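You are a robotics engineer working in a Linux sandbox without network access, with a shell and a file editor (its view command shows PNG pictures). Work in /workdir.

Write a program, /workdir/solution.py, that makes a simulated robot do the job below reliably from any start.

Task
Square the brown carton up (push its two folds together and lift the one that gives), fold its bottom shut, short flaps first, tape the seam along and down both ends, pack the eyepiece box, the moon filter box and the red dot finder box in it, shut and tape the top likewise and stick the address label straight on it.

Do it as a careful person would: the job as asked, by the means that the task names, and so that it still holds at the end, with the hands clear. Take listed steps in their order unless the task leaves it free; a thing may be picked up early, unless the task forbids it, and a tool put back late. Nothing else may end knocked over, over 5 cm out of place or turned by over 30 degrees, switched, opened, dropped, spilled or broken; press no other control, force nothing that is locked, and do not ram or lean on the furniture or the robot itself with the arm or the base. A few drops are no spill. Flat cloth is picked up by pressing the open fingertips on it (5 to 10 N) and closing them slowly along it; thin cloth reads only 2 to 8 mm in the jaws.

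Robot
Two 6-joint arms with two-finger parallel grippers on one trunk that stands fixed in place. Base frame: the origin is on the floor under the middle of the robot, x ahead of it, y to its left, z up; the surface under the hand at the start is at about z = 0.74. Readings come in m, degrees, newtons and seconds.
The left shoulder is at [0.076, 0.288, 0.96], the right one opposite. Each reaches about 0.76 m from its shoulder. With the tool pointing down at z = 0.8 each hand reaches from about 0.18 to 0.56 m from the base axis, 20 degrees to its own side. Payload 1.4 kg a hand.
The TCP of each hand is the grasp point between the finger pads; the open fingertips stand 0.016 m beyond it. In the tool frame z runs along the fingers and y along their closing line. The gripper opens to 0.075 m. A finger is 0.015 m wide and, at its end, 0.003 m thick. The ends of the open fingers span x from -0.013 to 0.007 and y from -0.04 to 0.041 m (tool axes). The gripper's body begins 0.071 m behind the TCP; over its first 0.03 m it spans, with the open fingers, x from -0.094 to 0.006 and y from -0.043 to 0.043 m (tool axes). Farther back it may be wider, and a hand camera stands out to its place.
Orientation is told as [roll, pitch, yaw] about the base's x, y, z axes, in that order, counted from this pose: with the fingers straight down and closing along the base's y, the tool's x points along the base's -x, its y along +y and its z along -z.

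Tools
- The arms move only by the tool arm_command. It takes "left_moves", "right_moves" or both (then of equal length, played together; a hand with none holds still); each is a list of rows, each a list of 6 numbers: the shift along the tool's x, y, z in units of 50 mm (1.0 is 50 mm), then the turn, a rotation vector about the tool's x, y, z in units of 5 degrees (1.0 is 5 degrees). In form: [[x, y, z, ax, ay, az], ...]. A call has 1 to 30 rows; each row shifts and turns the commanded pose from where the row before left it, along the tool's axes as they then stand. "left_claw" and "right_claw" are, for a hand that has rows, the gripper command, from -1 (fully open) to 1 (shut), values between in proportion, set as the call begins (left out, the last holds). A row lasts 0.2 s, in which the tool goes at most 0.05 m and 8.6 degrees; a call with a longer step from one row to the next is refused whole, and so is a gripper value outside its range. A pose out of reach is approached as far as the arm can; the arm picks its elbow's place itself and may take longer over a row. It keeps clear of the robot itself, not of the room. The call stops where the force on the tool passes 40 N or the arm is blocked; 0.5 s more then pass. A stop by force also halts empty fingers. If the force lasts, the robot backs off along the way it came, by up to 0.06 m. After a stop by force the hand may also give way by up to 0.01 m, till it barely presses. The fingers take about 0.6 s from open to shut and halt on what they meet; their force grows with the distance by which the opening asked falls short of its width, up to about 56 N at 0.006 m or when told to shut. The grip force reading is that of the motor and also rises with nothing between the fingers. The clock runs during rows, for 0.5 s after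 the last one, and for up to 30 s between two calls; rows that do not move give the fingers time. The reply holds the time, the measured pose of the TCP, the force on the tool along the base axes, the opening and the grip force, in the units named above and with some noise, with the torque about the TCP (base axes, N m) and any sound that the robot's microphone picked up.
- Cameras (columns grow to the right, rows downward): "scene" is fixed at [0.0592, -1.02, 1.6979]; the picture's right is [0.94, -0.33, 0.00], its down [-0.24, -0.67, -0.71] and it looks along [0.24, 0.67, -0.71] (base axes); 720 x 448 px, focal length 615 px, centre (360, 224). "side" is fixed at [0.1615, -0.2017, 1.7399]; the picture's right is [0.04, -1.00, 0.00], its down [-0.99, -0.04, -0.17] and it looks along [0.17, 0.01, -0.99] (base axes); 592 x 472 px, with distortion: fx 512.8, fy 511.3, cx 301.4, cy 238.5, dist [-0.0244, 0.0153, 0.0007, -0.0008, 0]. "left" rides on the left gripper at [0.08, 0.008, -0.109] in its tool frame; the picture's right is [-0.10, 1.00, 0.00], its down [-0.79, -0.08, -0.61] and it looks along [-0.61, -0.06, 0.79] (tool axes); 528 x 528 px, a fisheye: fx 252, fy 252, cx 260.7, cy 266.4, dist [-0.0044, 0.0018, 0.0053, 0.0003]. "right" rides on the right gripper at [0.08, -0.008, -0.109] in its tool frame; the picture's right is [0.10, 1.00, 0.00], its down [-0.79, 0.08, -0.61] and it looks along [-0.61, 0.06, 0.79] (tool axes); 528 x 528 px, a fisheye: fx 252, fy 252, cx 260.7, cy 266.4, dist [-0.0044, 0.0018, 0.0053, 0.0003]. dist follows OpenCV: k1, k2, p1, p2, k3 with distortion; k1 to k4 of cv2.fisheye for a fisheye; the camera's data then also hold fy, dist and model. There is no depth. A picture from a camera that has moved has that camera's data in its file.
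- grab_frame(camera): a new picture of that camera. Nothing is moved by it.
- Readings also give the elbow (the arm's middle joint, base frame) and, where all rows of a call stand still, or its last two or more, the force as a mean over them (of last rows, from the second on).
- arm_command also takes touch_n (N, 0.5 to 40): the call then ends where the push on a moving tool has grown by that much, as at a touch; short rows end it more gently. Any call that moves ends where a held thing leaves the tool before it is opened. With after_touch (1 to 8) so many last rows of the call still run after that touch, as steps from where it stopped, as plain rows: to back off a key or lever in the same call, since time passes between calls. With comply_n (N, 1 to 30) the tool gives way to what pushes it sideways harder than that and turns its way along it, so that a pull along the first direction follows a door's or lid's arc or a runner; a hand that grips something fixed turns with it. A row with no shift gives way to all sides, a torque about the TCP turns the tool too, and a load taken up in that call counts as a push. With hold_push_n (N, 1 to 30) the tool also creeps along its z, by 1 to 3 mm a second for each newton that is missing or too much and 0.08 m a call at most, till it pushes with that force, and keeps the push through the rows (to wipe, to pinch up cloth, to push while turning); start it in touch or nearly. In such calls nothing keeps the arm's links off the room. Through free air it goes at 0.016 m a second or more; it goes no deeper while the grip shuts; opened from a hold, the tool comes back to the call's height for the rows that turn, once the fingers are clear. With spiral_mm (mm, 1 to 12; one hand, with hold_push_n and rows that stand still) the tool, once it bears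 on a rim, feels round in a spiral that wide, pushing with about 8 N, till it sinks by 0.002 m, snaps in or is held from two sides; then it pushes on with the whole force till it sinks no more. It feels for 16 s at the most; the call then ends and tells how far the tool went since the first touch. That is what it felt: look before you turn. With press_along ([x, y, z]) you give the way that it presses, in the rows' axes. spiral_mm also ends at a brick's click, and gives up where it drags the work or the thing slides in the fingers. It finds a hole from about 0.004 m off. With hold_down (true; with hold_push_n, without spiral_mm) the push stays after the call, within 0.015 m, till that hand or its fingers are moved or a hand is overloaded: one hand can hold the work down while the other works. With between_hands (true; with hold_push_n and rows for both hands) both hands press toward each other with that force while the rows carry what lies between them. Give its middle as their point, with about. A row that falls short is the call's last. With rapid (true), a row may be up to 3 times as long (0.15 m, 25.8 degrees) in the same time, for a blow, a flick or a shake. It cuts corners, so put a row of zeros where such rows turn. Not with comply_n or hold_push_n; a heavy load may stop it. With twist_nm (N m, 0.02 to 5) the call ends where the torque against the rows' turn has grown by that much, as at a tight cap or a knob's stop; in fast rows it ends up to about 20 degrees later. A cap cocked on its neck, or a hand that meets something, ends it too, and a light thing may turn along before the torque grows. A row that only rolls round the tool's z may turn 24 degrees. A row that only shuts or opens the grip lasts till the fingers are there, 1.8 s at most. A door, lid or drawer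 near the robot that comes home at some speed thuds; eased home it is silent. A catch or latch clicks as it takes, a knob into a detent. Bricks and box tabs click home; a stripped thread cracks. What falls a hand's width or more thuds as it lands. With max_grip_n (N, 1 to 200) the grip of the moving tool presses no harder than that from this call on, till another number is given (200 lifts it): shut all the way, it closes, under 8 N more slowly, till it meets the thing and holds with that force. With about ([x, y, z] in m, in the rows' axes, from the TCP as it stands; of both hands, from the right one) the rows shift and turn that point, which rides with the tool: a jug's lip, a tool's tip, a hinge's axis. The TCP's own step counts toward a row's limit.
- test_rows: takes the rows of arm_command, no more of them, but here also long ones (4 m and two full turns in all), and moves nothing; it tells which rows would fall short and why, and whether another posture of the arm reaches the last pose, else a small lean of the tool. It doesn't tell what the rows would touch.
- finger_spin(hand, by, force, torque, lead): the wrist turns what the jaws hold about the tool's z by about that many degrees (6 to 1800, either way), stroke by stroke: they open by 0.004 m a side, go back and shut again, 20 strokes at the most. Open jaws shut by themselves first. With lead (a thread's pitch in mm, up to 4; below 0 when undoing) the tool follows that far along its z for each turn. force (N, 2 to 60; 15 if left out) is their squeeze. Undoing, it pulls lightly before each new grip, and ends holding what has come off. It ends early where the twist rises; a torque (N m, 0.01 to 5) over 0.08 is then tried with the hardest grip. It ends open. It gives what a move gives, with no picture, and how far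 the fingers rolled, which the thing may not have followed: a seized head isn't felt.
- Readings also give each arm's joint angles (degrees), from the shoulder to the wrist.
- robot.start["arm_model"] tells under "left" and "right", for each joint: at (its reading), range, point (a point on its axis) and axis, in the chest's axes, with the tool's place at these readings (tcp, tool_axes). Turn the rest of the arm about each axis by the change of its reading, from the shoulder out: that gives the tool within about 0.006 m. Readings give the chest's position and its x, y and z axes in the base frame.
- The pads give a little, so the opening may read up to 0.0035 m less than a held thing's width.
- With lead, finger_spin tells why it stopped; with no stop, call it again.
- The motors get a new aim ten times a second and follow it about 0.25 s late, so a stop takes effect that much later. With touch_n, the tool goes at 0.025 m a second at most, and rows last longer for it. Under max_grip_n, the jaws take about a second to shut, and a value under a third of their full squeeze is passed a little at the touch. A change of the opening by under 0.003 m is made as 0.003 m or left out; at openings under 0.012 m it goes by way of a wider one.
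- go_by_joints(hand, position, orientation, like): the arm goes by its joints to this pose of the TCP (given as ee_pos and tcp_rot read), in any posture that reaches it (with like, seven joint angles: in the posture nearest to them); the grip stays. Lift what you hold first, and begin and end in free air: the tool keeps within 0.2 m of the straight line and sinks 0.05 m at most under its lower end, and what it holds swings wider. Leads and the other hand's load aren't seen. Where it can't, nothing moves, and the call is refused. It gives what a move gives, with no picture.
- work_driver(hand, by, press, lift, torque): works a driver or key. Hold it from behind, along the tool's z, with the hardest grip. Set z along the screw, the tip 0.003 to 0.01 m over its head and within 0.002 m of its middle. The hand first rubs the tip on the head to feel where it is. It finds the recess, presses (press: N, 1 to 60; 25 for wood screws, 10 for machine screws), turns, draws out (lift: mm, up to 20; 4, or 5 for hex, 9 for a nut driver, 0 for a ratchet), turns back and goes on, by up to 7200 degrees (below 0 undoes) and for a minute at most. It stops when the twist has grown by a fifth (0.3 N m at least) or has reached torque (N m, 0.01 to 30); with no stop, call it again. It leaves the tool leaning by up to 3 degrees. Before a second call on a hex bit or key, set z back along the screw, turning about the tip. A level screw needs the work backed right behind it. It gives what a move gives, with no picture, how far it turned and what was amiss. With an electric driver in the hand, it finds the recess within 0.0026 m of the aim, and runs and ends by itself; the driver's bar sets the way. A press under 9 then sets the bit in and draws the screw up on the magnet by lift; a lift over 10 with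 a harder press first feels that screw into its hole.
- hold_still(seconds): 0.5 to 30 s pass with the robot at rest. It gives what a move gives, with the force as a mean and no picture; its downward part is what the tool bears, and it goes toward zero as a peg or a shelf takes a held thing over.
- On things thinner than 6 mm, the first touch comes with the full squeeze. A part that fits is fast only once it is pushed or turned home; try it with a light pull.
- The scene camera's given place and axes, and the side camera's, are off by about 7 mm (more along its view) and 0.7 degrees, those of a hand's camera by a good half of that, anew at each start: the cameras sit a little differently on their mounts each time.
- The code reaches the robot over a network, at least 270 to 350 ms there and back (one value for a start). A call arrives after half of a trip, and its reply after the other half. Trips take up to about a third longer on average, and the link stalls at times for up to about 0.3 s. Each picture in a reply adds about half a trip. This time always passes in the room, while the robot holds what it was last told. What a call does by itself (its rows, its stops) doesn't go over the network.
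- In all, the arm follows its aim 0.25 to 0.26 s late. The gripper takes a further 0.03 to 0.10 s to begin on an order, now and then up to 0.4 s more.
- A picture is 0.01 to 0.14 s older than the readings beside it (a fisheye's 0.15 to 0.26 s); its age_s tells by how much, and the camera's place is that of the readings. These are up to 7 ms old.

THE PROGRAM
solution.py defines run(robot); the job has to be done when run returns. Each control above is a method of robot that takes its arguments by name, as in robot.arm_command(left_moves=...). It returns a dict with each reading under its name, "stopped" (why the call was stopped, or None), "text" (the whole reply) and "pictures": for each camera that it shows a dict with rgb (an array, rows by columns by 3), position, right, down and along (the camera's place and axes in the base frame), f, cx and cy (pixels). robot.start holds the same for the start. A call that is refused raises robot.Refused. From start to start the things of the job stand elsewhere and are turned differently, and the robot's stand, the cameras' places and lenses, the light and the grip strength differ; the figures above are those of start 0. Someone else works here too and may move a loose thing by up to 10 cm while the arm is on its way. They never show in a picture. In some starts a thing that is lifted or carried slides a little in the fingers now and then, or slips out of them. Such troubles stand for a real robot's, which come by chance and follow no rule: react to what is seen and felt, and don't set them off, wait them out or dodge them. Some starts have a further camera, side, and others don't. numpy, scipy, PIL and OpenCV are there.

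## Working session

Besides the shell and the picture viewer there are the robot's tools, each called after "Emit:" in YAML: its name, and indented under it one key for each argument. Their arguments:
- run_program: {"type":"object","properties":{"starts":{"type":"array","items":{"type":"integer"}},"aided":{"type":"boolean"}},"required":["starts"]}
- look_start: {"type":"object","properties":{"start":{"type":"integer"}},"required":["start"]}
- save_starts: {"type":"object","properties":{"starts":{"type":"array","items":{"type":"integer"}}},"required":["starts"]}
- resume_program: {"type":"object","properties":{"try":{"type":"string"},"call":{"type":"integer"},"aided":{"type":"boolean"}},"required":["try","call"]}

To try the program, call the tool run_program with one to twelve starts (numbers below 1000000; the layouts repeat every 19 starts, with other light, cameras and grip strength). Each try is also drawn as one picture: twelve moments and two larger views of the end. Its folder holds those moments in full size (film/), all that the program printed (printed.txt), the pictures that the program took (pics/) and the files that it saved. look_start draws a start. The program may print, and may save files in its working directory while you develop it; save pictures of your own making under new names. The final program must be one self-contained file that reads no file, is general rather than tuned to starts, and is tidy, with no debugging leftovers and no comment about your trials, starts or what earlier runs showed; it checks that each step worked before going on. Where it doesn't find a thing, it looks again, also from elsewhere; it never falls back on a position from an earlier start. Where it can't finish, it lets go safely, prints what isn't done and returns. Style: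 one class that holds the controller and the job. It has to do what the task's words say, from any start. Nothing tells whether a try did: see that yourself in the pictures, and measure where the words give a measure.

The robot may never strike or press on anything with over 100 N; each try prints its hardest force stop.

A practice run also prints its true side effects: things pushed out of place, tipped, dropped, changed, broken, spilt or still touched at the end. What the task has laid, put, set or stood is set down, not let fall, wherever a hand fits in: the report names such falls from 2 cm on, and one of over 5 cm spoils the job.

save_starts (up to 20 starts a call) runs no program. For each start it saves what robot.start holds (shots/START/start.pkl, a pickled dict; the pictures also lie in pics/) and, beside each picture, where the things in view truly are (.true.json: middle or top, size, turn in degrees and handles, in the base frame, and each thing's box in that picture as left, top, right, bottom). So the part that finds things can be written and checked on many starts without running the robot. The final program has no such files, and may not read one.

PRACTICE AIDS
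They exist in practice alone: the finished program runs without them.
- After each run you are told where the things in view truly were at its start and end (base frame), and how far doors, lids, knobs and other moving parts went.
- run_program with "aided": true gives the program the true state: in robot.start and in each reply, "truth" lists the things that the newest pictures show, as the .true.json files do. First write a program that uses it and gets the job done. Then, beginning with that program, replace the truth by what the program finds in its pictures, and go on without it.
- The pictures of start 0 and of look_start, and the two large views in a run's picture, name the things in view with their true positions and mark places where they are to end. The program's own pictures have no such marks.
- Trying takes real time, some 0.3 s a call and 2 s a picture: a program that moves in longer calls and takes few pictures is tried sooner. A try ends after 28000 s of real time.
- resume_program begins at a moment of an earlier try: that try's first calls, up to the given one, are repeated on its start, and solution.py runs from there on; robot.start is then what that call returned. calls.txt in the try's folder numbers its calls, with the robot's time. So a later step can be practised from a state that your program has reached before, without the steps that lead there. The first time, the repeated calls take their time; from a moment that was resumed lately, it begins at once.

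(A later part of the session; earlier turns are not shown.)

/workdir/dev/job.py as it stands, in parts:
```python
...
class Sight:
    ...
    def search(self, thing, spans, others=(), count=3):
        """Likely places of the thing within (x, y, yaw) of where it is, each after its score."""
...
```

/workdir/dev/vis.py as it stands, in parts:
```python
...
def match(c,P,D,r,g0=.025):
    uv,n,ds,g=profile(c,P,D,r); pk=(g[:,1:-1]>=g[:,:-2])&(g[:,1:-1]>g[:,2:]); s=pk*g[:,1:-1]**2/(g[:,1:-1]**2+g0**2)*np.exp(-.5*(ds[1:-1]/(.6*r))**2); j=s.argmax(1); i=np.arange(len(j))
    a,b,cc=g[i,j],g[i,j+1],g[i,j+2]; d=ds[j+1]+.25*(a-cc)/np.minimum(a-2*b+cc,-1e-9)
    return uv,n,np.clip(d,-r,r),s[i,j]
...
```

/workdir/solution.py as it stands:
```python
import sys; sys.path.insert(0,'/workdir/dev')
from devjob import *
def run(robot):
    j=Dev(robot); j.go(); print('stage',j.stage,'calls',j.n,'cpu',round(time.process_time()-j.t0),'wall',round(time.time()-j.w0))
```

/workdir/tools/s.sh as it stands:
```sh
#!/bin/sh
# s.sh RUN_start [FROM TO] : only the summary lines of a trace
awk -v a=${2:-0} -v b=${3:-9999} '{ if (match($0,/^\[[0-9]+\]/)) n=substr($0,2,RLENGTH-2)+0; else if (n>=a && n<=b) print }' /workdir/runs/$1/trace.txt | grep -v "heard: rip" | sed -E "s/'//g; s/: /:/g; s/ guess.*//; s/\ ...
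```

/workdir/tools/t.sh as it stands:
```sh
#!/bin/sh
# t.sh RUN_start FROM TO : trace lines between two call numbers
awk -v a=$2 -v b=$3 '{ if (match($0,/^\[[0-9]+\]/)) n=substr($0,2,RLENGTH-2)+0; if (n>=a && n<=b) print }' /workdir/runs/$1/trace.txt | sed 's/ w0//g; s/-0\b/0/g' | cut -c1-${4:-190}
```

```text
truly, parts that move: brown carton left bottom flap turns from 90 (shut) to 0 (open) degrees: 0 at the start, -0.4 to 152.4 on the way, 89.7 at the end; brown carton front bottom flap turns from 90 (shut) to 0 (open) degrees: 0 at the start, -5.3 to 90.4 on the way, 90 at the end; brown carton left wall turns from 90 (shut) to 0 (open) degrees: 2 at the start, 2 to 135 on the way, 88.5 at the end; brown carton back bottom flap turns from 90 (shut) to 0 (open) degrees: 0 at the start, -6 to 90.4 on the way, 90 at the end; brown carton left top flap turns from 90 (shut) to 0 (open) degrees: 0 at the start, -0.1 to 154.9 on the way, 94 at the end; brown carton right bottom flap turns from 90 (shut) to 0 (open) degrees: -0 at the start, -0 to 146.8 on the way, 89.7 at the end; brown carton back wall turns from 90 (shut) to 0 (open) degrees: 178 at the start, 45 to 178 on the way, 91.5 at the end; brown carton front top flap turns from 90 (shut) to 0 (open) degrees: 0 at the start, -2.7 to 90.3 on the way, 90.3 at the end
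Trying to fold the short top flaps: a flap is not folded far enough.
   at 467
  label sc0.91 skew -0.8 at 7,25,53 true skew -1.0 z845,845
stage 17 calls 667 cpu 171 wall 1697

start 217: the program ran to its end; ended at 1213 s after 642 calls; force stops 0; side effects: none; picture: runs/084_start217/film.png
truly, at the start (base frame, m): brown carton middle [0.44, -0.17, 0.742], turned -90.0 degrees; eyepiece box middle [0.428, 0.209, 0.771], turned 180.0 degrees; brown carton inside top [0.395, -0.17, 0.818], turned -90.0 degrees; moon filter box middle [0.358, 0.209, 0.761], turned 180.0 degrees; red dot finder box middle [0.288, 0.209, 0.769], turned -180.0 degrees; address label middle [0.564, 0.11, 0.815], turned -90.0 degrees; brown carton left bottom flap middle [0.355, -0.14, 0.748], turned to 0.0 degrees (shut 90.0, open 0.0); brown carton front bottom flap middle [0.351, -0.17, 0.742], turned to 0.0 degrees (shut 90.0, open 0.0); goods board middle [0.358, 0.209, 0.744], turned 180.0 degrees; brown carton left wall middle [0.44, -0.14, 0.748], turned to 2.0 degrees (shut 90.0, open 0.0); brown carton back bottom flap middle [0.351, -0.32, 0.751], turned to 0.0 degrees (shut 90.0, open 0.0); brown carton left top flap middle [0.525, -0.14, 0.748], turned to 0.0 degrees (shut 90.0, open 0.0); brown carton right bottom flap middle [0.355, -0.35, 0.744], turned to -0.0 degrees (shut 90.0, open 0.0); brown carton back wall middle [0.44, -0.32, 0.751], turned to 178.0 degrees (shut 90.0, open 0.0); brown carton front top flap middle [0.529, -0.17, 0.742], turned to 0.0 degrees (shut 90.0, open 0.0); label feeder middle [0.59, 0.11, 0.777], turned -90.0 degrees
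truly, at the end (base frame, m): brown carton middle [0.438, -0.03, 0.792], turned -53.0 degrees; eyepiece box middle [0.393, -0.057, 0.765], turned 127.0 degrees; moon filter box middle [0.445, -0.092, 0.76], turned 129.0 degrees; red dot finder box middle [0.396, -0.065, 0.807], turned 128.0 degrees; address label middle [0.4, -0.062, 0.845], turned -142.0 degrees; goods board middle [0.358, 0.209, 0.744], turned -180.0 degrees; red tape gun middle [0.454, -0.494, 0.769], turned -1.0 degrees; brown carton left top flap middle [0.338, -0.023, 0.839], turned to 90.0 degrees (shut 90.0, open 0.0); brown carton left wall middle [0.313, 0.007, 0.792], turned to 88.1 degrees (shut 90.0, open 0.0); brown carton right top flap middle [0.418, -0.134, 0.839], turned to 90.0 degrees (shut 90.0, open 0.0); brown carton back top flap middle [0.349, -0.103, 0.843], turned to 90.2 degrees (shut 90.0, open 0.0); brown carton right wall middle [0.442, -0.164, 0.792], turned to 88.1 degrees (shut 90.0, open 0.0); brown carton back wall middle [0.318, -0.126, 0.792], turned to 91.9 degrees (shut 90.0, open 0.0); brown carton front top flap middle [0.407, -0.053, 0.843], turned to 90.3 degrees (shut 90.0, open 0.0); label feeder middle [0.59, 0.11, 0.777], turned -90.0 degrees; brown carton left bottom flap middle [0.338, -0.023, 0.745], turned to 89.7 degrees (shut 90.0, open 0.0)
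truly, parts that move: brown carton left bottom flap turns from 90 (shut) to 0 (open) degrees: 0 at the start, 0 to 151.1 on the way, 89.7 at the end; brown carton front bottom flap turns from 90 (shut) to 0 (open) degrees: 0 at the start, -8 to 90.4 on the way, 90 at the end; brown carton left wall turns from 90 (shut) to 0 (open) degrees: 2 at the start, 2 to 135 on the way, 88.1 at the end; brown carton back bottom flap turns from 90 (shut) to 0 (open) degrees: 0 at the start, -5.9 to 90.3 on the way, 90 at the end; brown carton left top flap turns from 90 (shut) to 0 (open) degrees: 0 at the start, 0 to 145.3 on the way, 90 at the end; brown carton right bottom flap turns from 90 (shut) to 0 (open) degrees: -0 at the start, -0 to 140.3 on the way, 89.7 at the end; brown carton back wall turns from 90 (shut) to 0 (open) degrees: 178 at the start, 45 to 178 on the way, 91.9 at the end; brown carton front top flap turns from 90 (shut) to 0 (open) degrees: 0 at the start, -1.6 to 90.3 on the way, 90.3 at the end
Trying to pack the moon filter box: the moon filter box slipped out of the fingers.
   at 304
Trying to tape the top: the tape does not run all the way.
   at 509
  label sc0.91 skew 1.2 at -0,-27,53 true skew 1.0 z844,845
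stage 17 calls 642 cpu 122 wall 1580

start 218: the program ran to its end; ended at 1132 s after 605 calls; force stops 0; side effects: none; picture: runs/084_start218/film.png
truly, at the start (base frame, m): brown carton middle [0.384, -0.15, 0.742], turned -79.0 degrees; eyepiece box middle [0.359, 0.24, 0.771], turned -53.0 degrees; brown carton inside top [0.34, -0.158, 0.818], turned -79.0 degrees; moon filter box middle [0.401, 0.185, 0.761], turned -53.0 degrees; red dot finder box middle [0.443, 0.129, 0.769], turned -53.0 degrees; address label middle [0.596, 0.121, 0.815], turned -103.0 degrees; goods board middle [0.401, 0.185, 0.744], turned -53.0 degrees; brown carton left bottom flap middle [0.295, -0.136, 0.748], turned to 0.0 degrees (shut 90.0, open 0.0); brown carton front bottom flap middle [0.297, -0.166, 0.742], turned to 0.0 degrees (shut 90.0, open 0.0); brown carton left wall middle [0.379, -0.12, 0.748], turned to 2.0 degrees (shut 90.0, open 0.0); brown carton left top flap middle [0.462, -0.104, 0.748], turned to 0.0 degrees (shut 90.0, open 0.0); brown carton back bottom flap middle [0.325, -0.313, 0.751], turned to 0.0 degrees (shut 90.0, open 0.0); brown carton front top flap middle [0.472, -0.133, 0.742], turned to 0.0 degrees (shut 90.0, open 0.0); brown carton back wall middle [0.412, -0.297, 0.751], turned to 178.0 degrees (shut 90.0, open 0.0); brown carton right bottom flap middle [0.334, -0.342, 0.744], turned to -0.0 degrees (shut 90.0, open 0.0); brown carton right wall middle [0.418, -0.327, 0.744], turned to 2.0 degrees (shut 90.0, open 0.0)
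truly, at the end (base frame, m): brown carton middle [0.432, -0.04, 0.792], turned -48.0 degrees; eyepiece box middle [0.357, -0.101, 0.767], turned -47.0 degrees; brown carton inside top [0.375, -0.091, 0.748], turned -48.0 degrees; moon filter box middle [0.381, -0.156, 0.76], turned -50.0 degrees; red dot finder box middle [0.367, -0.104, 0.809], turned -48.0 degrees; address label middle [0.391, -0.074, 0.845], turned -139.0 degrees; red tape gun middle [0.44, -0.473, 0.769], turned -3.0 degrees; goods board middle [0.401, 0.185, 0.744], turned -53.0 degrees; brown carton right top flap middle [0.423, -0.145, 0.839], turned to 89.9 degrees (shut 90.0, open 0.0); brown carton back top flap middle [0.35, -0.122, 0.843], turned to 90.0 degrees (shut 90.0, open 0.0); brown carton back wall middle [0.322, -0.147, 0.792], turned to 92.1 degrees (shut 90.0, open 0.0); brown carton right wall middle [0.449, -0.172, 0.792], turned to 87.9 degrees (shut 90.0, open 0.0); brown carton left top flap middle [0.332, -0.042, 0.839], turned to 90.9 degrees (shut 90.0, open 0.0); brown carton left wall middle [0.305, -0.015, 0.792], turned to 87.9 degrees (shut 90.0, open 0.0); brown carton front top flap middle [0.404, -0.065, 0.843], turned to 90.2 degrees (shut 90.0, open 0.0); brown carton back bottom flap middle [0.35, -0.122, 0.742], turned to 90.0 degrees (shut 90.0, open 0.0)
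truly, parts that move: brown carton left bottom flap turns from 90 (shut) to 0 (open) degrees: 0 at the start, 0 to 149 on the way, 89.7 at the end; brown carton front bottom flap turns from 90 (shut) to 0 (open) degrees: 0 at the start, -2.5 to 90.3 on the way, 90 at the end; brown carton left wall turns from 90 (shut) to 0 (open) degrees: 2 at the start, 2 to 135 on the way, 87.9 at the end; brown carton left top flap turns from 90 (shut) to 0 (open) degrees: 0 at the start, 0 to 150.7 on the way, 90.9 at the end; brown carton back bottom flap turns from 90 (shut) to 0 (open) degrees: 0 at the start, -10.7 to 90.3 on the way, 90 at the end; brown carton front top flap turns from 90 (shut) to 0 (open) degrees: 0 at the start, -2.9 to 90.3 on the way, 90.2 at the end; brown carton back wall turns from 90 (shut) to 0 (open) degrees: 178 at the start, 45 to 178 on the way, 92.1 at the end; brown carton right bottom flap turns from 90 (shut) to 0 (open) degrees: -0 at the start, -0 to 146.4 on the way, 89.7 at the end
Trying to pack the eyepiece box: the eyepiece box does not show in the carton.
   at 313
Trying to pack the moon filter box: the moon filter box does not show in the carton.
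   at 355
  label sc0.80 skew -1.3 at 4,-24,53 true skew -1.0 z845,846
stage 17 calls 605 cpu 134 wall 1584

start 219: the program ran to its end; ended at 1224 s after 644 calls; force stops 0; side effects: none; picture: runs/084_start219/film.png
truly, at the start (base frame, m): eyepiece box middle [0.35, 0.173, 0.771], turned -86.0 degrees; brown carton inside top [0.445, -0.143, 0.818], turned -97.0 degrees; moon filter box middle [0.355, 0.103, 0.761], turned -86.0 degrees; red dot finder box middle [0.36, 0.033, 0.769], turned -86.0 degrees; address label middle [0.564, 0.11, 0.815], turned -90.0 degrees; goods board middle [0.355, 0.103, 0.744], turned -86.0 degrees; brown carton left bottom flap middle [0.409, -0.108, 0.748], turned to 0.0 degrees (shut 90.0, open 0.0); brown carton front bottom flap middle [0.401, -0.138, 0.742], turned to 0.0 degrees (shut 90.0, open 0.0); brown carton back bottom flap middle [0.383, -0.286, 0.751], turned to 0.0 degrees (shut 90.0, open 0.0); brown carton left wall middle [0.493, -0.119, 0.748], turned to 2.0 degrees (shut 90.0, open 0.0); brown carton right bottom flap middle [0.383, -0.317, 0.744], turned to -0.0 degrees (shut 90.0, open 0.0); brown carton back wall middle [0.471, -0.297, 0.751], turned to 178.0 degrees (shut 90.0, open 0.0); label feeder middle [0.59, 0.11, 0.777], turned -90.0 degrees; brown carton right wall middle [0.467, -0.327, 0.744], turned to 2.0 degrees (shut 90.0, open 0.0); brown carton left top flap middle [0.578, -0.129, 0.748], turned to 0.0 degrees (shut 90.0, open 0.0); brown carton front top flap middle [0.578, -0.16, 0.742], turned to 0.0 degrees (shut 90.0, open 0.0)
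truly, at the end (base frame, m): brown carton middle [0.487, -0.126, 0.792], turned -53.0 degrees; eyepiece box middle [0.435, -0.153, 0.767], turned 128.0 degrees; brown carton inside top [0.426, -0.172, 0.748], turned -53.0 degrees; moon filter box middle [0.49, -0.19, 0.76], turned 127.0 degrees; red dot finder box middle [0.436, -0.164, 0.809], turned 131.0 degrees; address label middle [0.404, -0.188, 0.845], turned -145.0 degrees; brown carton back top flap middle [0.397, -0.199, 0.843], turned to 90.2 degrees (shut 90.0, open 0.0); brown carton right top flap middle [0.468, -0.229, 0.839], turned to 89.9 degrees (shut 90.0, open 0.0); brown carton back wall middle [0.367, -0.222, 0.792], turned to 91.5 degrees (shut 90.0, open 0.0); brown carton right wall middle [0.491, -0.259, 0.792], turned to 88.5 degrees (shut 90.0, open 0.0); red tape gun middle [0.473, -0.489, 0.769], turned 0.0 degrees; goods board middle [0.355, 0.103, 0.744], turned -86.0 degrees; brown carton front top flap middle [0.457, -0.149, 0.843], turned to 90.2 degrees (shut 90.0, open 0.0); brown carton left top flap middle [0.386, -0.118, 0.836], turned to 94.8 degrees (shut 90.0, open 0.0); brown carton back bottom flap middle [0.397, -0.199, 0.742], turned to 90.0 degrees (shut 90.0, open 0.0); brown carton left wall middle [0.363, -0.089, 0.792], turned to 88.5 degrees (shut 90.0, open 0.0)
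truly, parts that move: brown carton left bottom flap turns from 90 (shut) to 0 (open) degrees: 0 at the start, 0 to 155.8 on the way, 89.7 at the end; brown carton front bottom flap turns from 90 (shut) to 0 (open) degrees: 0 at the start, -3.8 to 90.4 on the way, 90 at the end; brown carton back bottom flap turns from 90 (shut) to 0 (open) degrees: 0 at the start, -9.7 to 90.3 on the way, 90 at the end; brown carton left wall turns from 90 (shut) to 0 (open) degrees: 2 at the start, 2 to 135 on the way, 88.5 at the end; brown carton right bottom flap turns from 90 (shut) to 0 (open) degrees: -0 at the start, -0 to 146.3 on the way, 89.7 at the end; brown carton back wall turns from 90 (shut) to 0 (open) degrees: 178 at the start, 45 to 178 on the way, 91.5 at the end; brown carton right wall turns from 90 (shut) to 0 (open) degrees: 2 at the start, 2 to 135 on the way, 88.5 at the end; brown carton left top flap turns from 90 (shut) to 0 (open) degrees: 0 at the start, 0 to 157 on the way, 94.8 at the end
Trying to fold the long bottom flaps: a flap is not folded far enough.
   at 154
  label sc0.83 skew -1.9 at 3,27,53 true skew -2.0 z845,845
stage 17 calls 644 cpu 145 wall 1528

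start 220: the program ran to its end; ended at 1233 s after 655 calls; force stops 1, the hardest at 40 N; side effects: none; picture: runs/084_start220/film.png
truly, at the start (base frame, m): eyepiece box middle [0.49, 0.174, 0.771], turned 156.0 degrees; brown carton inside top [0.487, -0.081, 0.818], turned -95.0 degrees; moon filter box middle [0.426, 0.203, 0.761], turned 156.0 degrees; red dot finder box middle [0.362, 0.232, 0.769], turned 156.0 degrees; address label middle [0.611, 0.18, 0.815], turned -111.0 degrees; goods board middle [0.426, 0.203, 0.744], turned 156.0 degrees; brown carton front bottom flap middle [0.443, -0.077, 0.742], turned to 0.0 degrees (shut 90.0, open 0.0); brown carton left bottom flap middle [0.449, -0.048, 0.748], turned to 0.0 degrees (shut 90.0, open 0.0); brown carton back bottom flap middle [0.431, -0.227, 0.751], turned to 0.0 degrees (shut 90.0, open 0.0); label feeder middle [0.635, 0.17, 0.777], turned -111.0 degrees; brown carton right bottom flap middle [0.432, -0.257, 0.744], turned to -0.0 degrees (shut 90.0, open 0.0); brown carton left wall middle [0.534, -0.054, 0.748], turned to 2.0 degrees (shut 90.0, open 0.0); brown carton back wall middle [0.519, -0.234, 0.751], turned to 178.0 degrees (shut 90.0, open 0.0); brown carton right wall middle [0.517, -0.264, 0.744], turned to 2.0 degrees (shut 90.0, open 0.0); brown carton left top flap middle [0.618, -0.061, 0.748], turned to 0.0 degrees (shut 90.0, open 0.0)
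truly, at the end (base frame, m): brown carton middle [0.482, 0.007, 0.792], turned -40.0 degrees; eyepiece box middle [0.411, -0.066, 0.767], turned -40.0 degrees; brown carton inside top [0.432, -0.052, 0.748], turned -40.0 degrees; moon filter box middle [0.443, -0.117, 0.76], turned 142.0 degrees; red dot finder box middle [0.424, -0.066, 0.809], turned 138.0 degrees; address label middle [0.414, -0.078, 0.846], turned -131.0 degrees; goods board middle [0.426, 0.203, 0.744], turned 156.0 degrees; brown carton left top flap middle [0.381, -0.008, 0.834], turned to 97.1 degrees (shut 90.0, open 0.0); brown carton left wall middle [0.352, 0.016, 0.792], turned to 88.7 degrees (shut 90.0, open 0.0); red tape gun middle [0.522, -0.508, 0.769], turned -4.0 degrees; brown carton front top flap middle [0.457, -0.023, 0.843], turned to 90.2 degrees (shut 90.0, open 0.0); brown carton back top flap middle [0.41, -0.084, 0.843], turned to 90.2 degrees (shut 90.0, open 0.0); brown carton back wall middle [0.385, -0.113, 0.792], turned to 91.3 degrees (shut 90.0, open 0.0); brown carton left bottom flap middle [0.382, -0.008, 0.745], turned to 89.7 degrees (shut 90.0, open 0.0); brown carton right top flap middle [0.485, -0.098, 0.839], turned to 89.9 degrees (shut 90.0, open 0.0); label feeder middle [0.635, 0.17, 0.777], turned -111.0 degrees
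truly, parts that move: brown carton front bottom flap turns from 90 (shut) to 0 (open) degrees: 0 at the start, -1.6 to 90.4 on the way, 90 at the end; brown carton left bottom flap turns from 90 (shut) to 0 (open) degrees: 0 at the start, -0.1 to 149.9 on the way, 89.7 at the end; brown carton back bottom flap turns from 90 (shut) to 0 (open) degrees: 0 at the start, -9.7 to 90.4 on the way, 90 at the end; brown carton right bottom flap turns from 90 (shut) to 0 (open) degrees: -0 at the start, -0.1 to 149.5 on the way, 89.7 at the end; brown carton left wall turns from 90 (shut) to 0 (open) degrees: 2 at the start, 2 to 135 on the way, 88.7 at the end; brown carton back wall turns from 90 (shut) to 0 (open) degrees: 178 at the start, 45 to 178 on the way, 91.3 at the end; brown carton right wall turns from 90 (shut) to 0 (open) degrees: 2 at the start, 2 to 135 on the way, 88.7 at the end; brown carton left top flap turns from 90 (shut) to 0 (open) degrees: 0 at the start, -1.3 to 159.9 on the way, 97.1 at the end
Trying to lay it down: the carton does not lie yet.
   at 267
Trying to pack the moon filter box: the moon filter box does not show in the carton.
   at 368
  label sc0.90 skew -1.3 at -2,33,53 true skew -1.0 z845,847
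stage 17 calls 655 cpu 193 wall 1672
```

```bash
cd /workdir; cp /tmp/sol_082.py solution.py; for r in runs/084_*; do echo "$(basename $r) $(grep ' stowed ' $r/trace.txt | sed -E 's/ +stowed [0-9]+ //; s/sc[0-9]+ //; s/seen [-0-9,]* //' | tr '\n' '|')"; done | cut -c1-220; grep -B1 "> .*\(stop\|force\)" runs/084_start2{10,13,20}/trace.txt | cut -c1-260; tools/t.sh 084_start210 315 363 200
```

```text
084_start209 eye true 6,-29 z26 y0 t0|moo true -58,-45 z20 y-3 t0|red true -3,-19 z68 y1 t0|
084_start210 
084_start211 eye true 5,-29 z27 y0 t4|moo true -52,-47 z20 y3 t0|red true 8,-9 z68 y-1 t0|
084_start212 eye true 13,-19 z28 y2 t5|moo true 127,-125 z12 y6 t0|moo true 146,-191 z12 y37 t0|moo true -47,-42 z20 y-2 t0|red true 2,-13 z69 y2 t5|
084_start213 eye true 8,-23 z26 y-1 t0|moo true -52,-43 z20 y2 t0|red true 4,-18 z68 y0 t0|
084_start214 eye true 7,22 z26 y-2 t0|moo true -48,36 z20 y-1 t0|red true 2,13 z68 y0 t0|
084_start215 eye true 10,-21 z28 y6 t4|moo true -53,-44 z20 y-1 t0|red true 1,-17 z69 y4 t5|
084_start216 eye true 13,16 z28 y-3 t5|moo true -47,41 z20 y1 t0|red true 3,8 z69 y-4 t5|
084_start217 eye true 7,-24 z26 y0 t0|moo true 194,-136 z21 y-31 t0|moo true -51,-45 z20 y3 t0|red true -1,-22 z68 y1 t0|
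084_start218 eye true 11,21 z28 y-1 t5|eye true 11,21 z28 y-1 t5|moo true -49,41 z20 y-3 t0|moo true -49,41 z20 y-3 t0|red true 2,15 z69 y-1 t5|
084_start219 eye true 10,-20 z28 y0 t5|moo true -50,-40 z20 y1 t0|red true 6,-14 z69 y3 t5|
084_start220 eye true 11,24 z28 y0 t5|moo true -48,43 z20 y1 t0|moo true -48,43 z20 y1 t0|red true 3,15 z69 y-3 t5|
runs/084_start210/trace.txt-[57] 113 push_f |l 383,-176,754 e2,23,-11 F1,-1,0 w0 |r 397,-399,903 e3,-51,16 F0,-1,1 w0 C=401,-290,743,-89,1 W=90
runs/084_start210/trace.txt:     > stopped in row 13 (left hand): the force on the tool passed its limit at 40 N (the readings are from after the stop); the commanded pose is now the measured one
--
runs/084_start210/trace.txt-[182] 362 bend |l 448,-180,978 e85,14,56 F2,0,-0 w30 |r 343,-257,938 e-17,-16,-13 F-2,-1,0 w0 C=350,-247,866,-57,90 fB=1 bB=22
runs/084_start210/trace.txt:     > stopped in row 2 (left hand): the held thing left the tool; the commanded pose is now the measured one
--
runs/084_start210/trace.txt-[231] 437 bend |l 414,-189,973 e-23,-16,-35 F-1,1,1 w30 |r 319,-264,939 e12,14,-26 F-0,1,-0 w0 C=334,-262,866,-55,90 bB=36
runs/084_start210/trace.txt:     > stopped in row 5 (left hand): the held thing left the tool; the commanded pose is now the measured one
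--
runs/084_start210/trace.txt-[255] 471 bend |l 428,-204,976 e44,-35,112 F1,-0,2 w30 |r 318,-278,942 e-7,-5,-11 F-0,-0,0 w0 bB=55 W=88
runs/084_start210/trace.txt:     > stopped in row 2 (left hand): the arm was blocked (hand on something outside); the commanded pose is now the measured one
--
runs/084_start210/trace.txt-[343] 618 close_ |l 340,-178,1010 e-1,-2,3 F0,1,-1 w72 |r 524,-385,1055 e3,1,-11 F0,0,-1 w0 C=307,-254,866,-48,90
runs/084_start210/trace.txt:     > stopped in row 1 (right hand): the held thing left the tool; the commanded pose is now the measured one
--
runs/084_start213/trace.txt-[611] 1134 grip |l 511,152,834 e1,-1,14 F0,-0,1 w0 |r 328,-399,1028 e-1,1,-2 F-1,-0,-0 w56 addre=567,160,824,-90,0
runs/084_start213/trace.txt:     > stopped in row 1 (left hand): the force on the tool passed its limit at 40 N (the readings are from after the stop); the commanded pose is now the measured one
--
runs/084_start220/trace.txt-[178] 402 grip |l 330,261,1029 e4,-2,0 F0,1,-0 w0 |r 467,-570,761 e-1,-0,9 F2,-1,-0 w47 
runs/084_start220/trace.txt:     > stopped in row 1 (right hand): the force on the tool passed its limit at 40 N (the readings are from after the stop); the commanded pose is now the measured one
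[315] 572 close_ |l 335,261,1033 e5,-2,-1 F1,-1,0 |r 434,-584,826 e-10,1,-10 F-2,0,-4 w22 held 4,-2,-1 hd 4,-1,-2 
[316] 574 close_ |l 334,261,1033 e5,-1,-1 F0,-1,1 |r 433,-586,826 e-9,3,-9 F-2,2,-4 w22 held 2,-1,-1 hd 2,0,-2 
[317] 575 put |l 334,261,1033 e5,-1,-1 F0,0,1 |r 436,-588,777 e-7,1,-3 F0,0,-3 w22 held 2,0,-1 hd 2,0,-2 G=494,-525,783,35,1 yello=777,-680,747,-90,90
[318] 577 set_do |l 334,261,1033 e5,-1,-1 F0,-1,0 |r 433,-587,762 e1,1,13 F-3,0,3 w22 held 2,-1,-3 hd 3,0,-2 G=491,-525,769,35,1
[319] 578 grip |l 334,261,1033 e5,-1,-1 F2,1,1 |r 427,-582,761 e-5,6,12 F-2,2,4 w56 
[320] 580 set_do |l 334,261,1033 e5,-1,-1 F1,0,0 |r 434,-587,818 e-3,4,-10 F0,0,-1 w56 
[321] 582 travel |l 334,261,1033 e5,-1,-1 F0,1,0 |r 465,-516,938 e0,-5,-5 F1,-1,-1 w56 
  find 323 gun sc69 at 492,-519,769 y36 err 1,6,0 y0.7
  323 park l0.0/t18a180c-104
[324] 584 travel |l 332,260,1031 e7,0,2 F1,0,0 |r 465,-515,938 e0,-5,-5 F1,0,0 w56 
  324 take r2.9/t10a-180c0
[325] 590 travel |l 332,260,1030 e6,0,2 F1,1,1 |r 452,-567,824 e2,3,8 F0,0,0 w56 yello=777,-616,747,-90,90
[326] 591 close_ |l 332,260,1030 e6,0,2 F-1,1,0 |r 452,-567,825 e2,3,9 F0,0,0 w56 
[327] 592 close_ |l 332,260,1030 e6,0,2 F1,0,0 |r 454,-569,823 e-1,5,4 F-3,2,0 w56 yello=777,-680,747,-90,90
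  stayed True 329 gun sc56 at 492,-519,769 y36 err 1,6,0 y0.7 aim 0,-2 y0
[330] 595 take |l 332,260,1030 e6,0,2 F1,0,1 |r 460,-567,775 e-1,-3,7 F-2,1,2 w56 
[331] 596 close_ |l 332,260,1030 e6,0,2 F1,0,1 |r 463,-565,764 e1,-2,8 F0,0,1 w56 
[332] 598 grip |l 332,260,1030 e6,0,2 F1,0,-1 |r 462,-565,763 e0,-2,7 F0,0,2 w22 held -3,3,-1 hd -5,1,-2 
[333] 600 take |l 332,260,1030 e6,0,2 F0,0,0 |r 453,-571,817 e-16,2,-32 F-2,1,-5 w22 held -3,2,0 hd -3,0,0 G=482,-530,821,35,1
  333 lay_ta r1.9/t10a179c0 l2.0/t36a128c128
[334] 606 travel |l 338,-181,1013 e-3,0,6 F1,-2,3 w72 |r 518,-393,1133 e-1,-4,-15 F1,0,-3 w22 held 2,0,-10 hd 2,-2,-12 G=513,-411,1080,119,91
[335] 607 close_ |l 338,-181,1010 e-3,0,4 F1,0,1 w72 |r 518,-393,1133 e-1,-4,-15 F0,0,-4 w22 held 2,-1,-10 hd 2,-2,-12 
[336] 608 close_ |l 338,-181,1010 e-3,0,4 F1,0,1 w72 |r 516,-391,1125 e4,-6,-30 F2,-2,-3 w22 held 4,-1,-10 hd 3,-3,-12 G=510,-409,1070,122,91
[337] 610 close_ |l 338,-181,1010 e-3,0,4 F1,-1,1 w72 |r 516,-391,1126 e2,-5,-34 F-1,0,-6 w22 held 4,-1,-10 hd 3,-3,-12 
[338] 612 travel |l 333,-251,1087 e1,-1,-15 F-1,0,0 w72 |r 516,-391,1126 e2,-5,-33 F0,1,-6 w22 held 3,-1,-11 hd 3,-3,-12 G=510,-409,1072,122,91
  lineup 340 sc54,47 seen -1,8,-4 turn 1,0,1 true 2,9,0
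  340 lay_ta l2.0/t36a128c128
[341] 615 travel |l 340,-178,1011 e-1,-1,6 F0,0,1 w72 |r 516,-391,1127 e2,-5,-33 F0,0,-5 w22 held 4,-2,-10 hd 3,-3,-12 
[342] 617 close_ |l 340,-178,1010 e-1,-1,6 F-1,0,-1 w72 |r 523,-384,1053 e-3,0,-14 F1,-1,-1 w22 held 55,-2,-3 hd 55,-2,-4 G=514,-398,947,118,91
[343] 618 close_ |l 340,-178,1010 e-1,-2,3 F0,1,-1 w72 |r 524,-385,1055 e3,1,-11 F0,0,-1 C=307,-254,866,-48,90
     > stopped in row 1 (right hand): the held thing left the tool; the commanded pose is now the measured one
  let go at 343
[344] 620 let_go |l 340,-178,1011 e0,0,0 F0,0,0 w72 |r 509,-396,1093 e1,2,-8 F1,0,0 w56 
[345] 621 let_go |l 320,-179,1044 e2,-1,7 F-1,3,-2 w72 |r 509,-396,1093 e1,2,-8 F0,1,0 w56 
[346] 622 let_go |l 320,-179,1044 e1,0,7 F-1,2,-1 w72 |r 517,-396,1134 e-4,0,3 F-2,2,-1 w56 
[347] 625 travel |l 312,-147,1075 e3,2,-7 F1,-1,1 w72 |r 269,-291,1068 e2,-1,4 F0,0,1 w56 
  track 352 sc57 at 365,-205,866 y132 err -1,1,0 y0.1 W87/88 fl 52,89,47,87 {'fB': 46, 'lB': 90, 'bB': 50, 'rB': 89} guess -18,26,0 y4
[353] 633 travel |l 312,-147,1075 e3,2,-7 F1,-1,1 w72 |r 484,-418,936 e-6,6,0 F-1,1,0 w56 G=600,-536,790,142,90
[356] 639 travel |l 532,-225,807 e4,2,3 F-1,1,1 w72 |r 477,-403,933 e-1,-1,-4 F-1,0,-1 w56 
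[360] 645 travel |l 531,-225,804 e5,1,4 F1,-2,-1 w72 |r 487,-421,937 e0,-1,1 F-3,1,0 w56 
  find 363 gun sc14 at 528,-396,769 y36 err -72,140,-21 y73.7
  let go at 363
```

View /workdir/runs/084_start210/film.png

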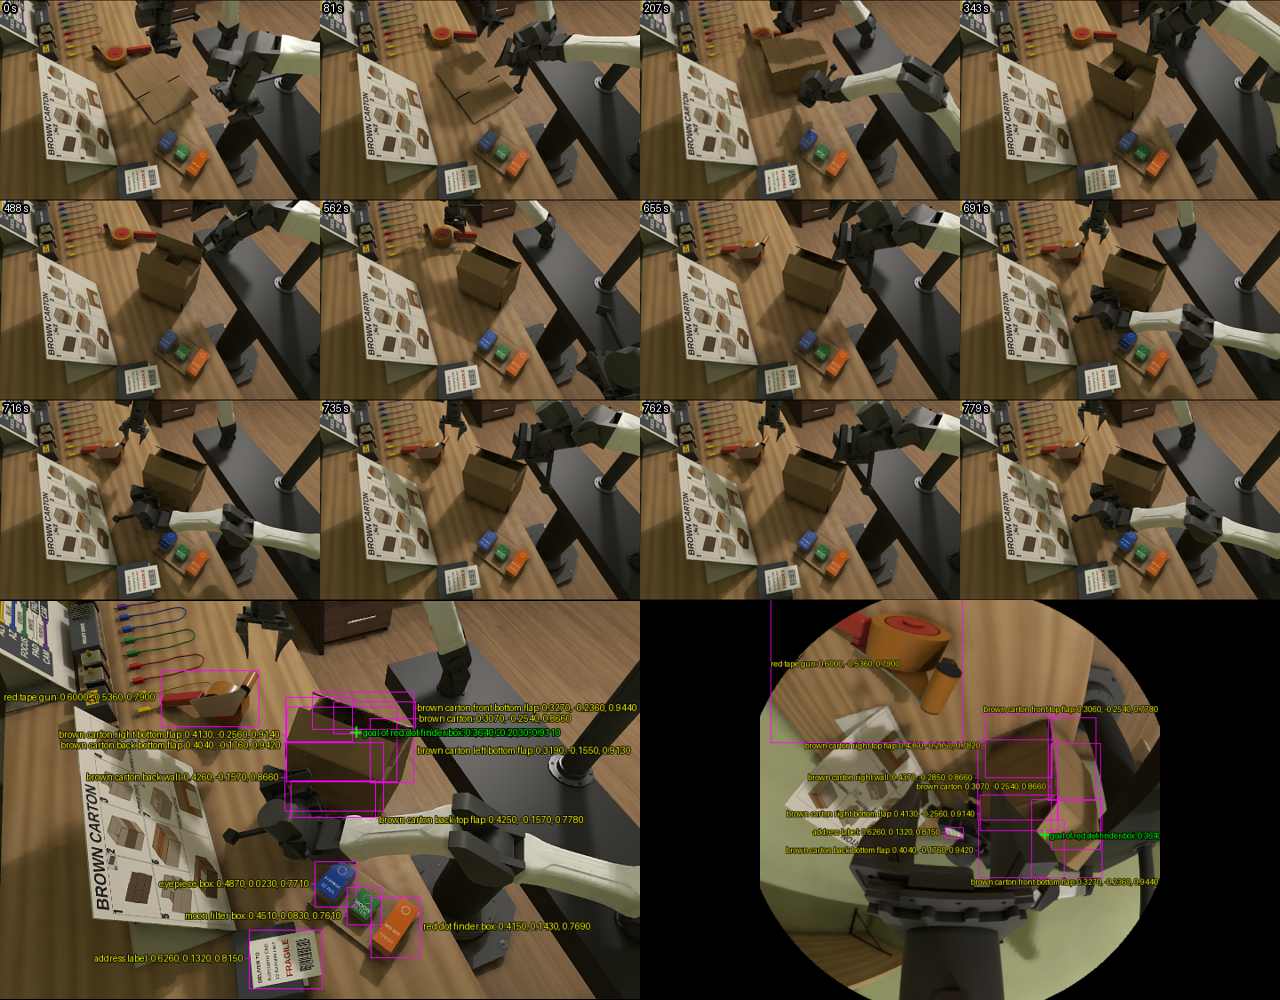

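```bash
cd /workdir; ls -d runs/0[6-8]*_start* | wc -l; for f in $(grep -l "gun slipped" runs/*/printed.txt runs/*/trace.txt 2>/dev/null | xargs -n1 dirname | sort -u); do echo "== $f $(grep -c 'UNFINISHED\|Not done' $f/printed.txt) $(grep -h 'gun slipped' $f/printed.txt | head -2 | cut -c1-60 | tr '\n' ' ')"; [ -f $f/trace.txt ] && awk '/held thing left/ && /right hand/{p=1; print prev2; print prev1} {if(p && match($0,/ G=[-0-9,]+/)){print "   ->" substr($0,RSTART,RLENGTH); p++; if(p>2) exit}; if ($0 ~ /^\[/){prev2=prev1; prev1=$0}}' $f/trace.txt | sed -E 's/\|l [^|]*//' | cut -c1-170; done
```

```text
131
== runs/078_start141 1 Trying to tape the bottom: the gun slipped out of the finger 
[428] 878 close_ |r 558,-253,1061 e-4,-3,-13 F-0,0,-0 w22 held 157,-33,4 hd 172,-107,27 C=324,-138,866,-47,90 G=562,-283,849,142,79
[429] 879 close_ |r 559,-254,1067 e9,-0,-7 F2,-0,-0 w0 C=320,-134,866,-47,90
   -> G=559,-371,789,110,90
== runs/078_start143 1 Trying to tape the bottom: the gun slipped out of the finger 
[185] 348 take |r 418,-519,821 e-8,-4,-22 F1,-0,-4 w22 held 10,11,5 hd 10,11,4 G=438,-460,821,65,1 yello=727,-616,747,-90,90
[186] 353 travel |r 524,-386,1241 e-15,-75,82 F0,-0,0 w0 C=310,-173,866,-45,90
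   -> G=651,-400,790,87,44
== runs/079_start141 1 Trying to tape the bottom: the gun slipped out of the finger 
[218] 444 take |r 430,-513,813 e-7,-5,-23 F-0,1,-6 w22 held -12,-11,-2 hd -13,-13,-3 G=412,-468,815,74,1
[219] 447 travel |r 529,-429,950 e-4,-169,-211 F-1,0,0 w0 held 26,-16,169 hd 29,-44,217 G=570,-372,769,129,0
== runs/082_start207 0 Trying to square the carton up: the gun slipped out of the f 
== runs/084_start210 1 Trying to tape the bottom: the gun slipped out of the finger 
[342] 617 close_ |r 523,-384,1053 e-3,-0,-14 F1,-1,-1 w22 held 55,-2,-3 hd 55,-2,-4 G=514,-398,947,118,91
[343] 618 close_ |r 524,-385,1055 e3,1,-11 F0,0,-1 w0 C=307,-254,866,-48,90
   -> G=600,-536,790,142,90
```

```bash
cd /workdir; tools/s.sh 084_start210 120 300 170; tools/t.sh 084_start210 168 190 190
```

```text
 track 134 sc66 at 424,-196,866 y126 err -2,0,0 y0.7 W88/87 fl 0,52,-0,3 {lB:53}
 134 bend r3.8/t54a-124c-164 l0.0/t54a68c-125
 track 152 sc61 at 423,-196,866 y125 err -2,0,0 y0.5 W88/87 fl -1,54,-0,58 {lB:52, rB:57}
 152 bend l1.4/t36a129c136 r3.6/t45a-103c-126
 track 170 sc63 at 423,-195,866 y125 err -2,1,0 y0.4 W87/87 fl -2,88,-1,87 {lB:90, rB:88}
== 170 3 t=341 
 170 bend l2.7/t54a112c148 r0.1/t45a-129c-80
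 > stopped in row 2 (left hand):the held thing left the tool; the commanded pose is now the measured one
 track 190 sc64 at 414,-202,866 y127 err -2,-1,0 y0.8 W88/88 fl 19,89,1,87 {lB:90, bB:19, rB:88}
 let go at 190
 track 195 sc65 at 413,-202,866 y127 err -2,-1,0 y1.0 W88/88 fl 18,89,0,88 {lB:90, bB:19, rB:88}
 195 bend l4.5/t63a105c-180 r0.6/t54a-135c-160
 track 209 sc59 at 406,-208,866 y128 err 1,2,0 y0.6 W88/88 fl 27,88,0,86 {lB:90, bB:23, rB:88}
 let go at 209
 track 214 sc64 at 404,-211,866 y128 err -1,-1,0 y0.6 W88/88 fl 24,89,1,88 {lB:90, bB:23, rB:88}
 214 bend l6.0/t54a112c100 r1.1/t54a-124c158
 > stopped in row 5 (left hand):the held thing left the tool; the commanded pose is now the measured one
 track 238 sc64 at 395,-217,866 y126 err -1,-1,0 y-0.0 W89/88 fl 30,89,2,87 {lB:90, bB:28, rB:88}
 let go at 238
 track 243 sc60 at 394,-217,866 y126 err -2,-1,0 y0.2 W89/88 fl 26,92,3,85 {lB:90, bB:28, rB:88}
 243 bend l7.1/t54a101c13 r1.6/t45a-167c-76
 > stopped in row 2 (left hand):the arm was blocked (hand on something outside); the commanded pose is now the measured one
 track 264 sc59 at 384,-221,866 y131 err -1,-0,0 y-0.4 W88/88 fl 35,92,3,86 {lB:90, bB:34, rB:88}
 let go at 264
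 track 269 sc57 at 384,-220,866 y130 err -1,1,0 y-0.6 W89/88 fl 33,92,3,84 {lB:90, bB:34, rB:88}
 269 bend l8.3/t54a101c-175 r1.7/t54a-112c133
 track 285 sc63 at 378,-231,866 y129 err -1,-1,0 y0.3 W88/87 fl 50,89,3,88 {lB:90, bB:50, rB:89}
 285 bend r1.9/t27a-170c118 l0.6/t36a129c-148
 track 301 sc67 at 383,-231,866 y128 err -1,-1,0 y0.4 W88/87 fl 52,89,48,88 {fB:46, lB:90, bB:50, rB:89}
== 301 4 t=547 
[171] 347 travel |l 490,-140,1029 e-4,2,5 F-1,1,0 w30 |r 337,-266,968 e2,0,1 F1,0,2 
[172] 349 close_ |l 486,-142,988 e0,3,-10 F3,-1,0 w30 |r 339,-265,938 e1,-1,5 F-1,-1,2 
[173] 350 close_ |l 488,-143,1003 e0,3,4 F-4,3,-1 w30 |r 339,-265,938 e0,-1,1 F-1,0,0 
[174] 351 close_ |l 489,-144,999 e1,3,4 F1,0,1 w30 |r 339,-264,937 e-2,-1,-3 F-1,0,0 
[175] 353 bend |l 464,-156,979 e18,11,-6 F5,-1,2 w30 |r 354,-255,943 e-11,-5,-11 F-3,-1,-1 C=356,-240,866,-55,90 fB=2 bB=3
[175]   est 17 eff 0.0 bias -1,0,-3
[176] 354 bend |l 456,-163,977 e44,16,19 F8,1,3 w30 |r 353,-255,946 e-15,-9,-16 F-2,-3,0 fB=4 bB=10
[176]   est 21 eff -1.0 bias -5,4,1
[177] 356 bend |l 454,-168,976 e48,19,17 F6,4,3 w30 |r 350,-257,945 e-8,-8,-6 F-2,-4,2 C=352,-243,866,-56,90
[177]   est 21 eff 0.9 bias -6,7,5
[178] 357 bend |l 450,-169,976 e59,21,26 F5,7,2 w31 |r 350,-256,945 e-15,-12,-13 F-3,-3,2 fB=6 bB=12 W=88
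[178]   est 22 eff 0.8 bias -6,10,9
[179] 358 bend |l 449,-171,975 e69,23,32 F6,6,3 w31 |r 350,-256,945 e-19,-15,-16 F-6,-6,3 bB=14
[179]   est 23 eff 2.3 bias -7,12,12
[180] 359 bend |l 445,-173,975 e79,22,36 F6,7,2 w31 |r 351,-255,945 e-21,-17,-19 F-5,-7,3 C=350,-243,866,-55,90 fB=9 bB=18
[180]   est 27 eff 3.8 bias -8,14,16
[181] 360 bend |l 438,-178,970 e80,17,41 F8,7,3 w31 |r 352,-254,945 e-21,-18,-19 F-6,-8,3 bB=34
[181]   est 41 eff 5.0 bias -8,17,19
[182] 362 bend |l 448,-180,978 e85,14,56 F2,0,0 w30 |r 343,-257,938 e-17,-16,-13 F-2,-1,0 C=350,-247,866,-57,90 fB=1 bB=22
     > stopped in row 2 (left hand): the held thing left the tool; the commanded pose is now the measured one
[184] 367 bend |l 458,-158,1009 e-15,-4,-8 F-4,4,-2 w30 |r 338,-268,962 e5,1,-3 F0,2,-1 C=352,-244,866,-54,90 bB=19
[185] 370 travel |l 366,-84,1065 e-4,-1,-8 F2,-1,1 w30 |r 320,-241,1081 e-1,2,-3 F0,-1,-1 
  track 190 sc64 at 414,-202,866 y127 err -2,-1,0 y0.8 W88/88 fl 19,89,1,87 {'lB': 90, 'bB': 19, 'rB': 88} guess -9,-6,0 y1
  let go at 190
```

```bash
cd /workdir; cat > /tmp/lf.py <<'E'
import re,glob,sys
for run in sorted(glob.glob('/workdir/runs/08[014]_start*')):
    try: L=open(run+'/trace.txt').read().split('\n')
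    except: continue
    stage=-1; o=[]; last=None
    for i,l in enumerate(L):
        if l.startswith('=='): stage=int(l.split()[2])
        if l.startswith('  track'): last=l
        m=re.match(r'  (\d+) bend (\S+) (\S+)',l)
        if m and stage in (3,11):
            nxt=[x for x in L[i:] if x.startswith('  track')][0]
            k='B' if stage==3 else 'T'
            g=lambda s:{a:int(b) for a,b in re.findall(r"'(\w\w)': (-?\d+)",s) if a[1]==k}
            a,b=g(last),g(nxt); ch=max('fb',key=lambda f:b.get(f+k,0)-a.get(f+k,0))
            W=re.search(r' W\d+/(\d+)',last).group(1); xy=re.search(r'at (\d+,-?\d+),\d+ y(-?\d+)',last)
            if a.get(ch+k,0)<10 and max(a.get('f'+k,0),a.get('b'+k,0))<10 or b.get(ch+k,0)<42:
                print(run[-12:].replace('_start','/'),k,m.group(2),m.group(3).split('/')[1][:3],'W'+W,xy.group(1),xy.group(2),'l',a.get('l'+k),'r',a.get('r'+k),a.get(ch+k,0),'->',b.get(ch+k,0),'!!!' if b.get(ch+k,0)<40 else '')
E
python /tmp/lf.py | grep " B " | sort -k12,12 | awk '{print}' | cut -c1-100; python /tmp/lf.py | grep " T " | grep '!!!'
```

```text
080/151 B l0.3/t45a103c144 t36 W88 391,-120 133 l 92 r 87 0 -> 49 
080/152 B l1.1/t54a101c131 t54 W87 394,-207 126 l 95 r 95 0 -> 49 
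080/153 B l2.0/t54a112c148 t45 W88 423,-183 126 l 88 r 89 0 -> 27 !!!
080/155 B l0.4/t45a103c160 t45 W87 389,-111 135 l 98 r 99 0 -> 51 
080/157 B l0.5/t54a101c150 t36 W87 427,-136 128 l 93 r 93 0 -> 50 
080/158 B l0.6/t54a101c150 t36 W87 383,-171 128 l 94 r 94 0 -> 53 
080/159 B l2.6/t54a112c125 t54 W87 456,-166 127 l 93 r 87 0 -> 53 
080/162 B l0.4/t54a101c150 t36 W87 379,-170 126 l 94 r 86 0 -> 51 
080/163 B l1.0/t54a112c165 t54 W88 435,-110 133 l 94 r 89 0 -> 51 
080/166 B l0.3/t45a103c160 t45 W87 372,-103 136 l 92 r 90 0 -> 51 
080/167 B l0.5/t54a101c150 t45 W87 381,-180 127 l 94 r 93 0 -> 50 
080/169 B l0.2/t45a103c144 t45 W87 392,-128 131 l 93 r 93 0 -> 50 
081/171 B l0.6/t54a101c150 t36 W88 367,-186 126 l 91 r 91 0 -> 51 
081/172 B l1.5/t54a101c131 t54 W88 427,-170 127 l 92 r 90 0 -> 51 
081/173 B l0.3/t45a103c144 t27 W90 378,-130 129 l 88 r 88 0 -> 50 
081/175 B l0.3/t45a103c144 t36 W87 398,-111 134 l 92 r 87 0 -> 51 
081/176 B l0.7/t45a103c144 t36 W87 402,-118 134 l 94 r 94 0 -> 50 
081/178 B l2.0/t54a112c148 t45 W87 456,-142 126 l 99 r 100 0 -> 26 !!!
081/179 B l0.6/t45a103c160 t63 W87 411,-108 135 l 93 r 93 0 -> 50 
081/180 B l0.9/t54a101c150 t36 W87 400,-126 129 l 90 r 89 0 -> 50 
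081/183 B l0.9/t54a101c164 t45 W87 413,-130 130 l 94 r 92 0 -> 51 
081/184 B l1.1/t54a112c148 t36 W87 419,-134 132 l 90 r 88 0 -> 50 
081/187 B l0.6/t45a103c144 t63 W88 401,-119 133 l 91 r 89 0 -> 50 
081/188 B l0.3/t45a103c160 t54 W88 394,-138 135 l 93 r 89 0 -> 50 
084/209 B l0.7/t54a101c150 t45 W88 389,-200 125 l 91 r 88 0 -> 18 !!!
084/210 B l2.7/t54a112c148 t45 W87 423,-195 125 l 90 r 88 0 -> 19 !!!
084/211 B l0.3/t45a103c144 t36 W88 389,-117 132 l 88 r 90 0 -> 45 
084/212 B l0.4/t45a103c144 t36 W87 383,-133 132 l 94 r 94 0 -> 52 
084/213 B l1.6/t54a112c148 t45 W87 442,-149 129 l 100 r 100 0 -> 24 !!!
084/214 B l0.7/t54a112c165 t36 W87 410,-121 134 l 91 r 89 0 -> 51 
084/215 B l0.5/t54a101c150 t36 W87 390,-176 127 l 93 r 88 0 -> 53 
084/216 B l2.6/t54a112c148 t45 W87 460,-150 130 l 94 r 94 0 -> 51 
084/217 B l0.6/t45a103c160 t36 W88 412,-105 135 l 92 r 85 0 -> 48 
084/218 B l0.7/t54a112c165 t45 W88 419,-130 134 l 90 r 89 0 -> 51 
084/219 B l0.5/t54a101c164 t36 W88 387,-169 130 l 94 r 88 0 -> 51 
084/219 B r1.8/t36a176c-51 t45 W87 384,-176 129 l 94 r 90 0 -> 9 !!!
084/220 B l1.0/t54a112c165 t45 W87 442,-129 133 l 92 r 92 0 -> 53 
084/210 B l4.5/t63a105c-180 t54 W88 413,-202 127 l 90 r 88 19 -> 23 !!!
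084/210 B l6.0/t54a112c100 t54 W88 404,-211 128 l 90 r 88 23 -> 28 !!!
084/210 B l7.1/t54a101c13 t45 W88 394,-217 126 l 90 r 88 28 -> 34 !!!
```

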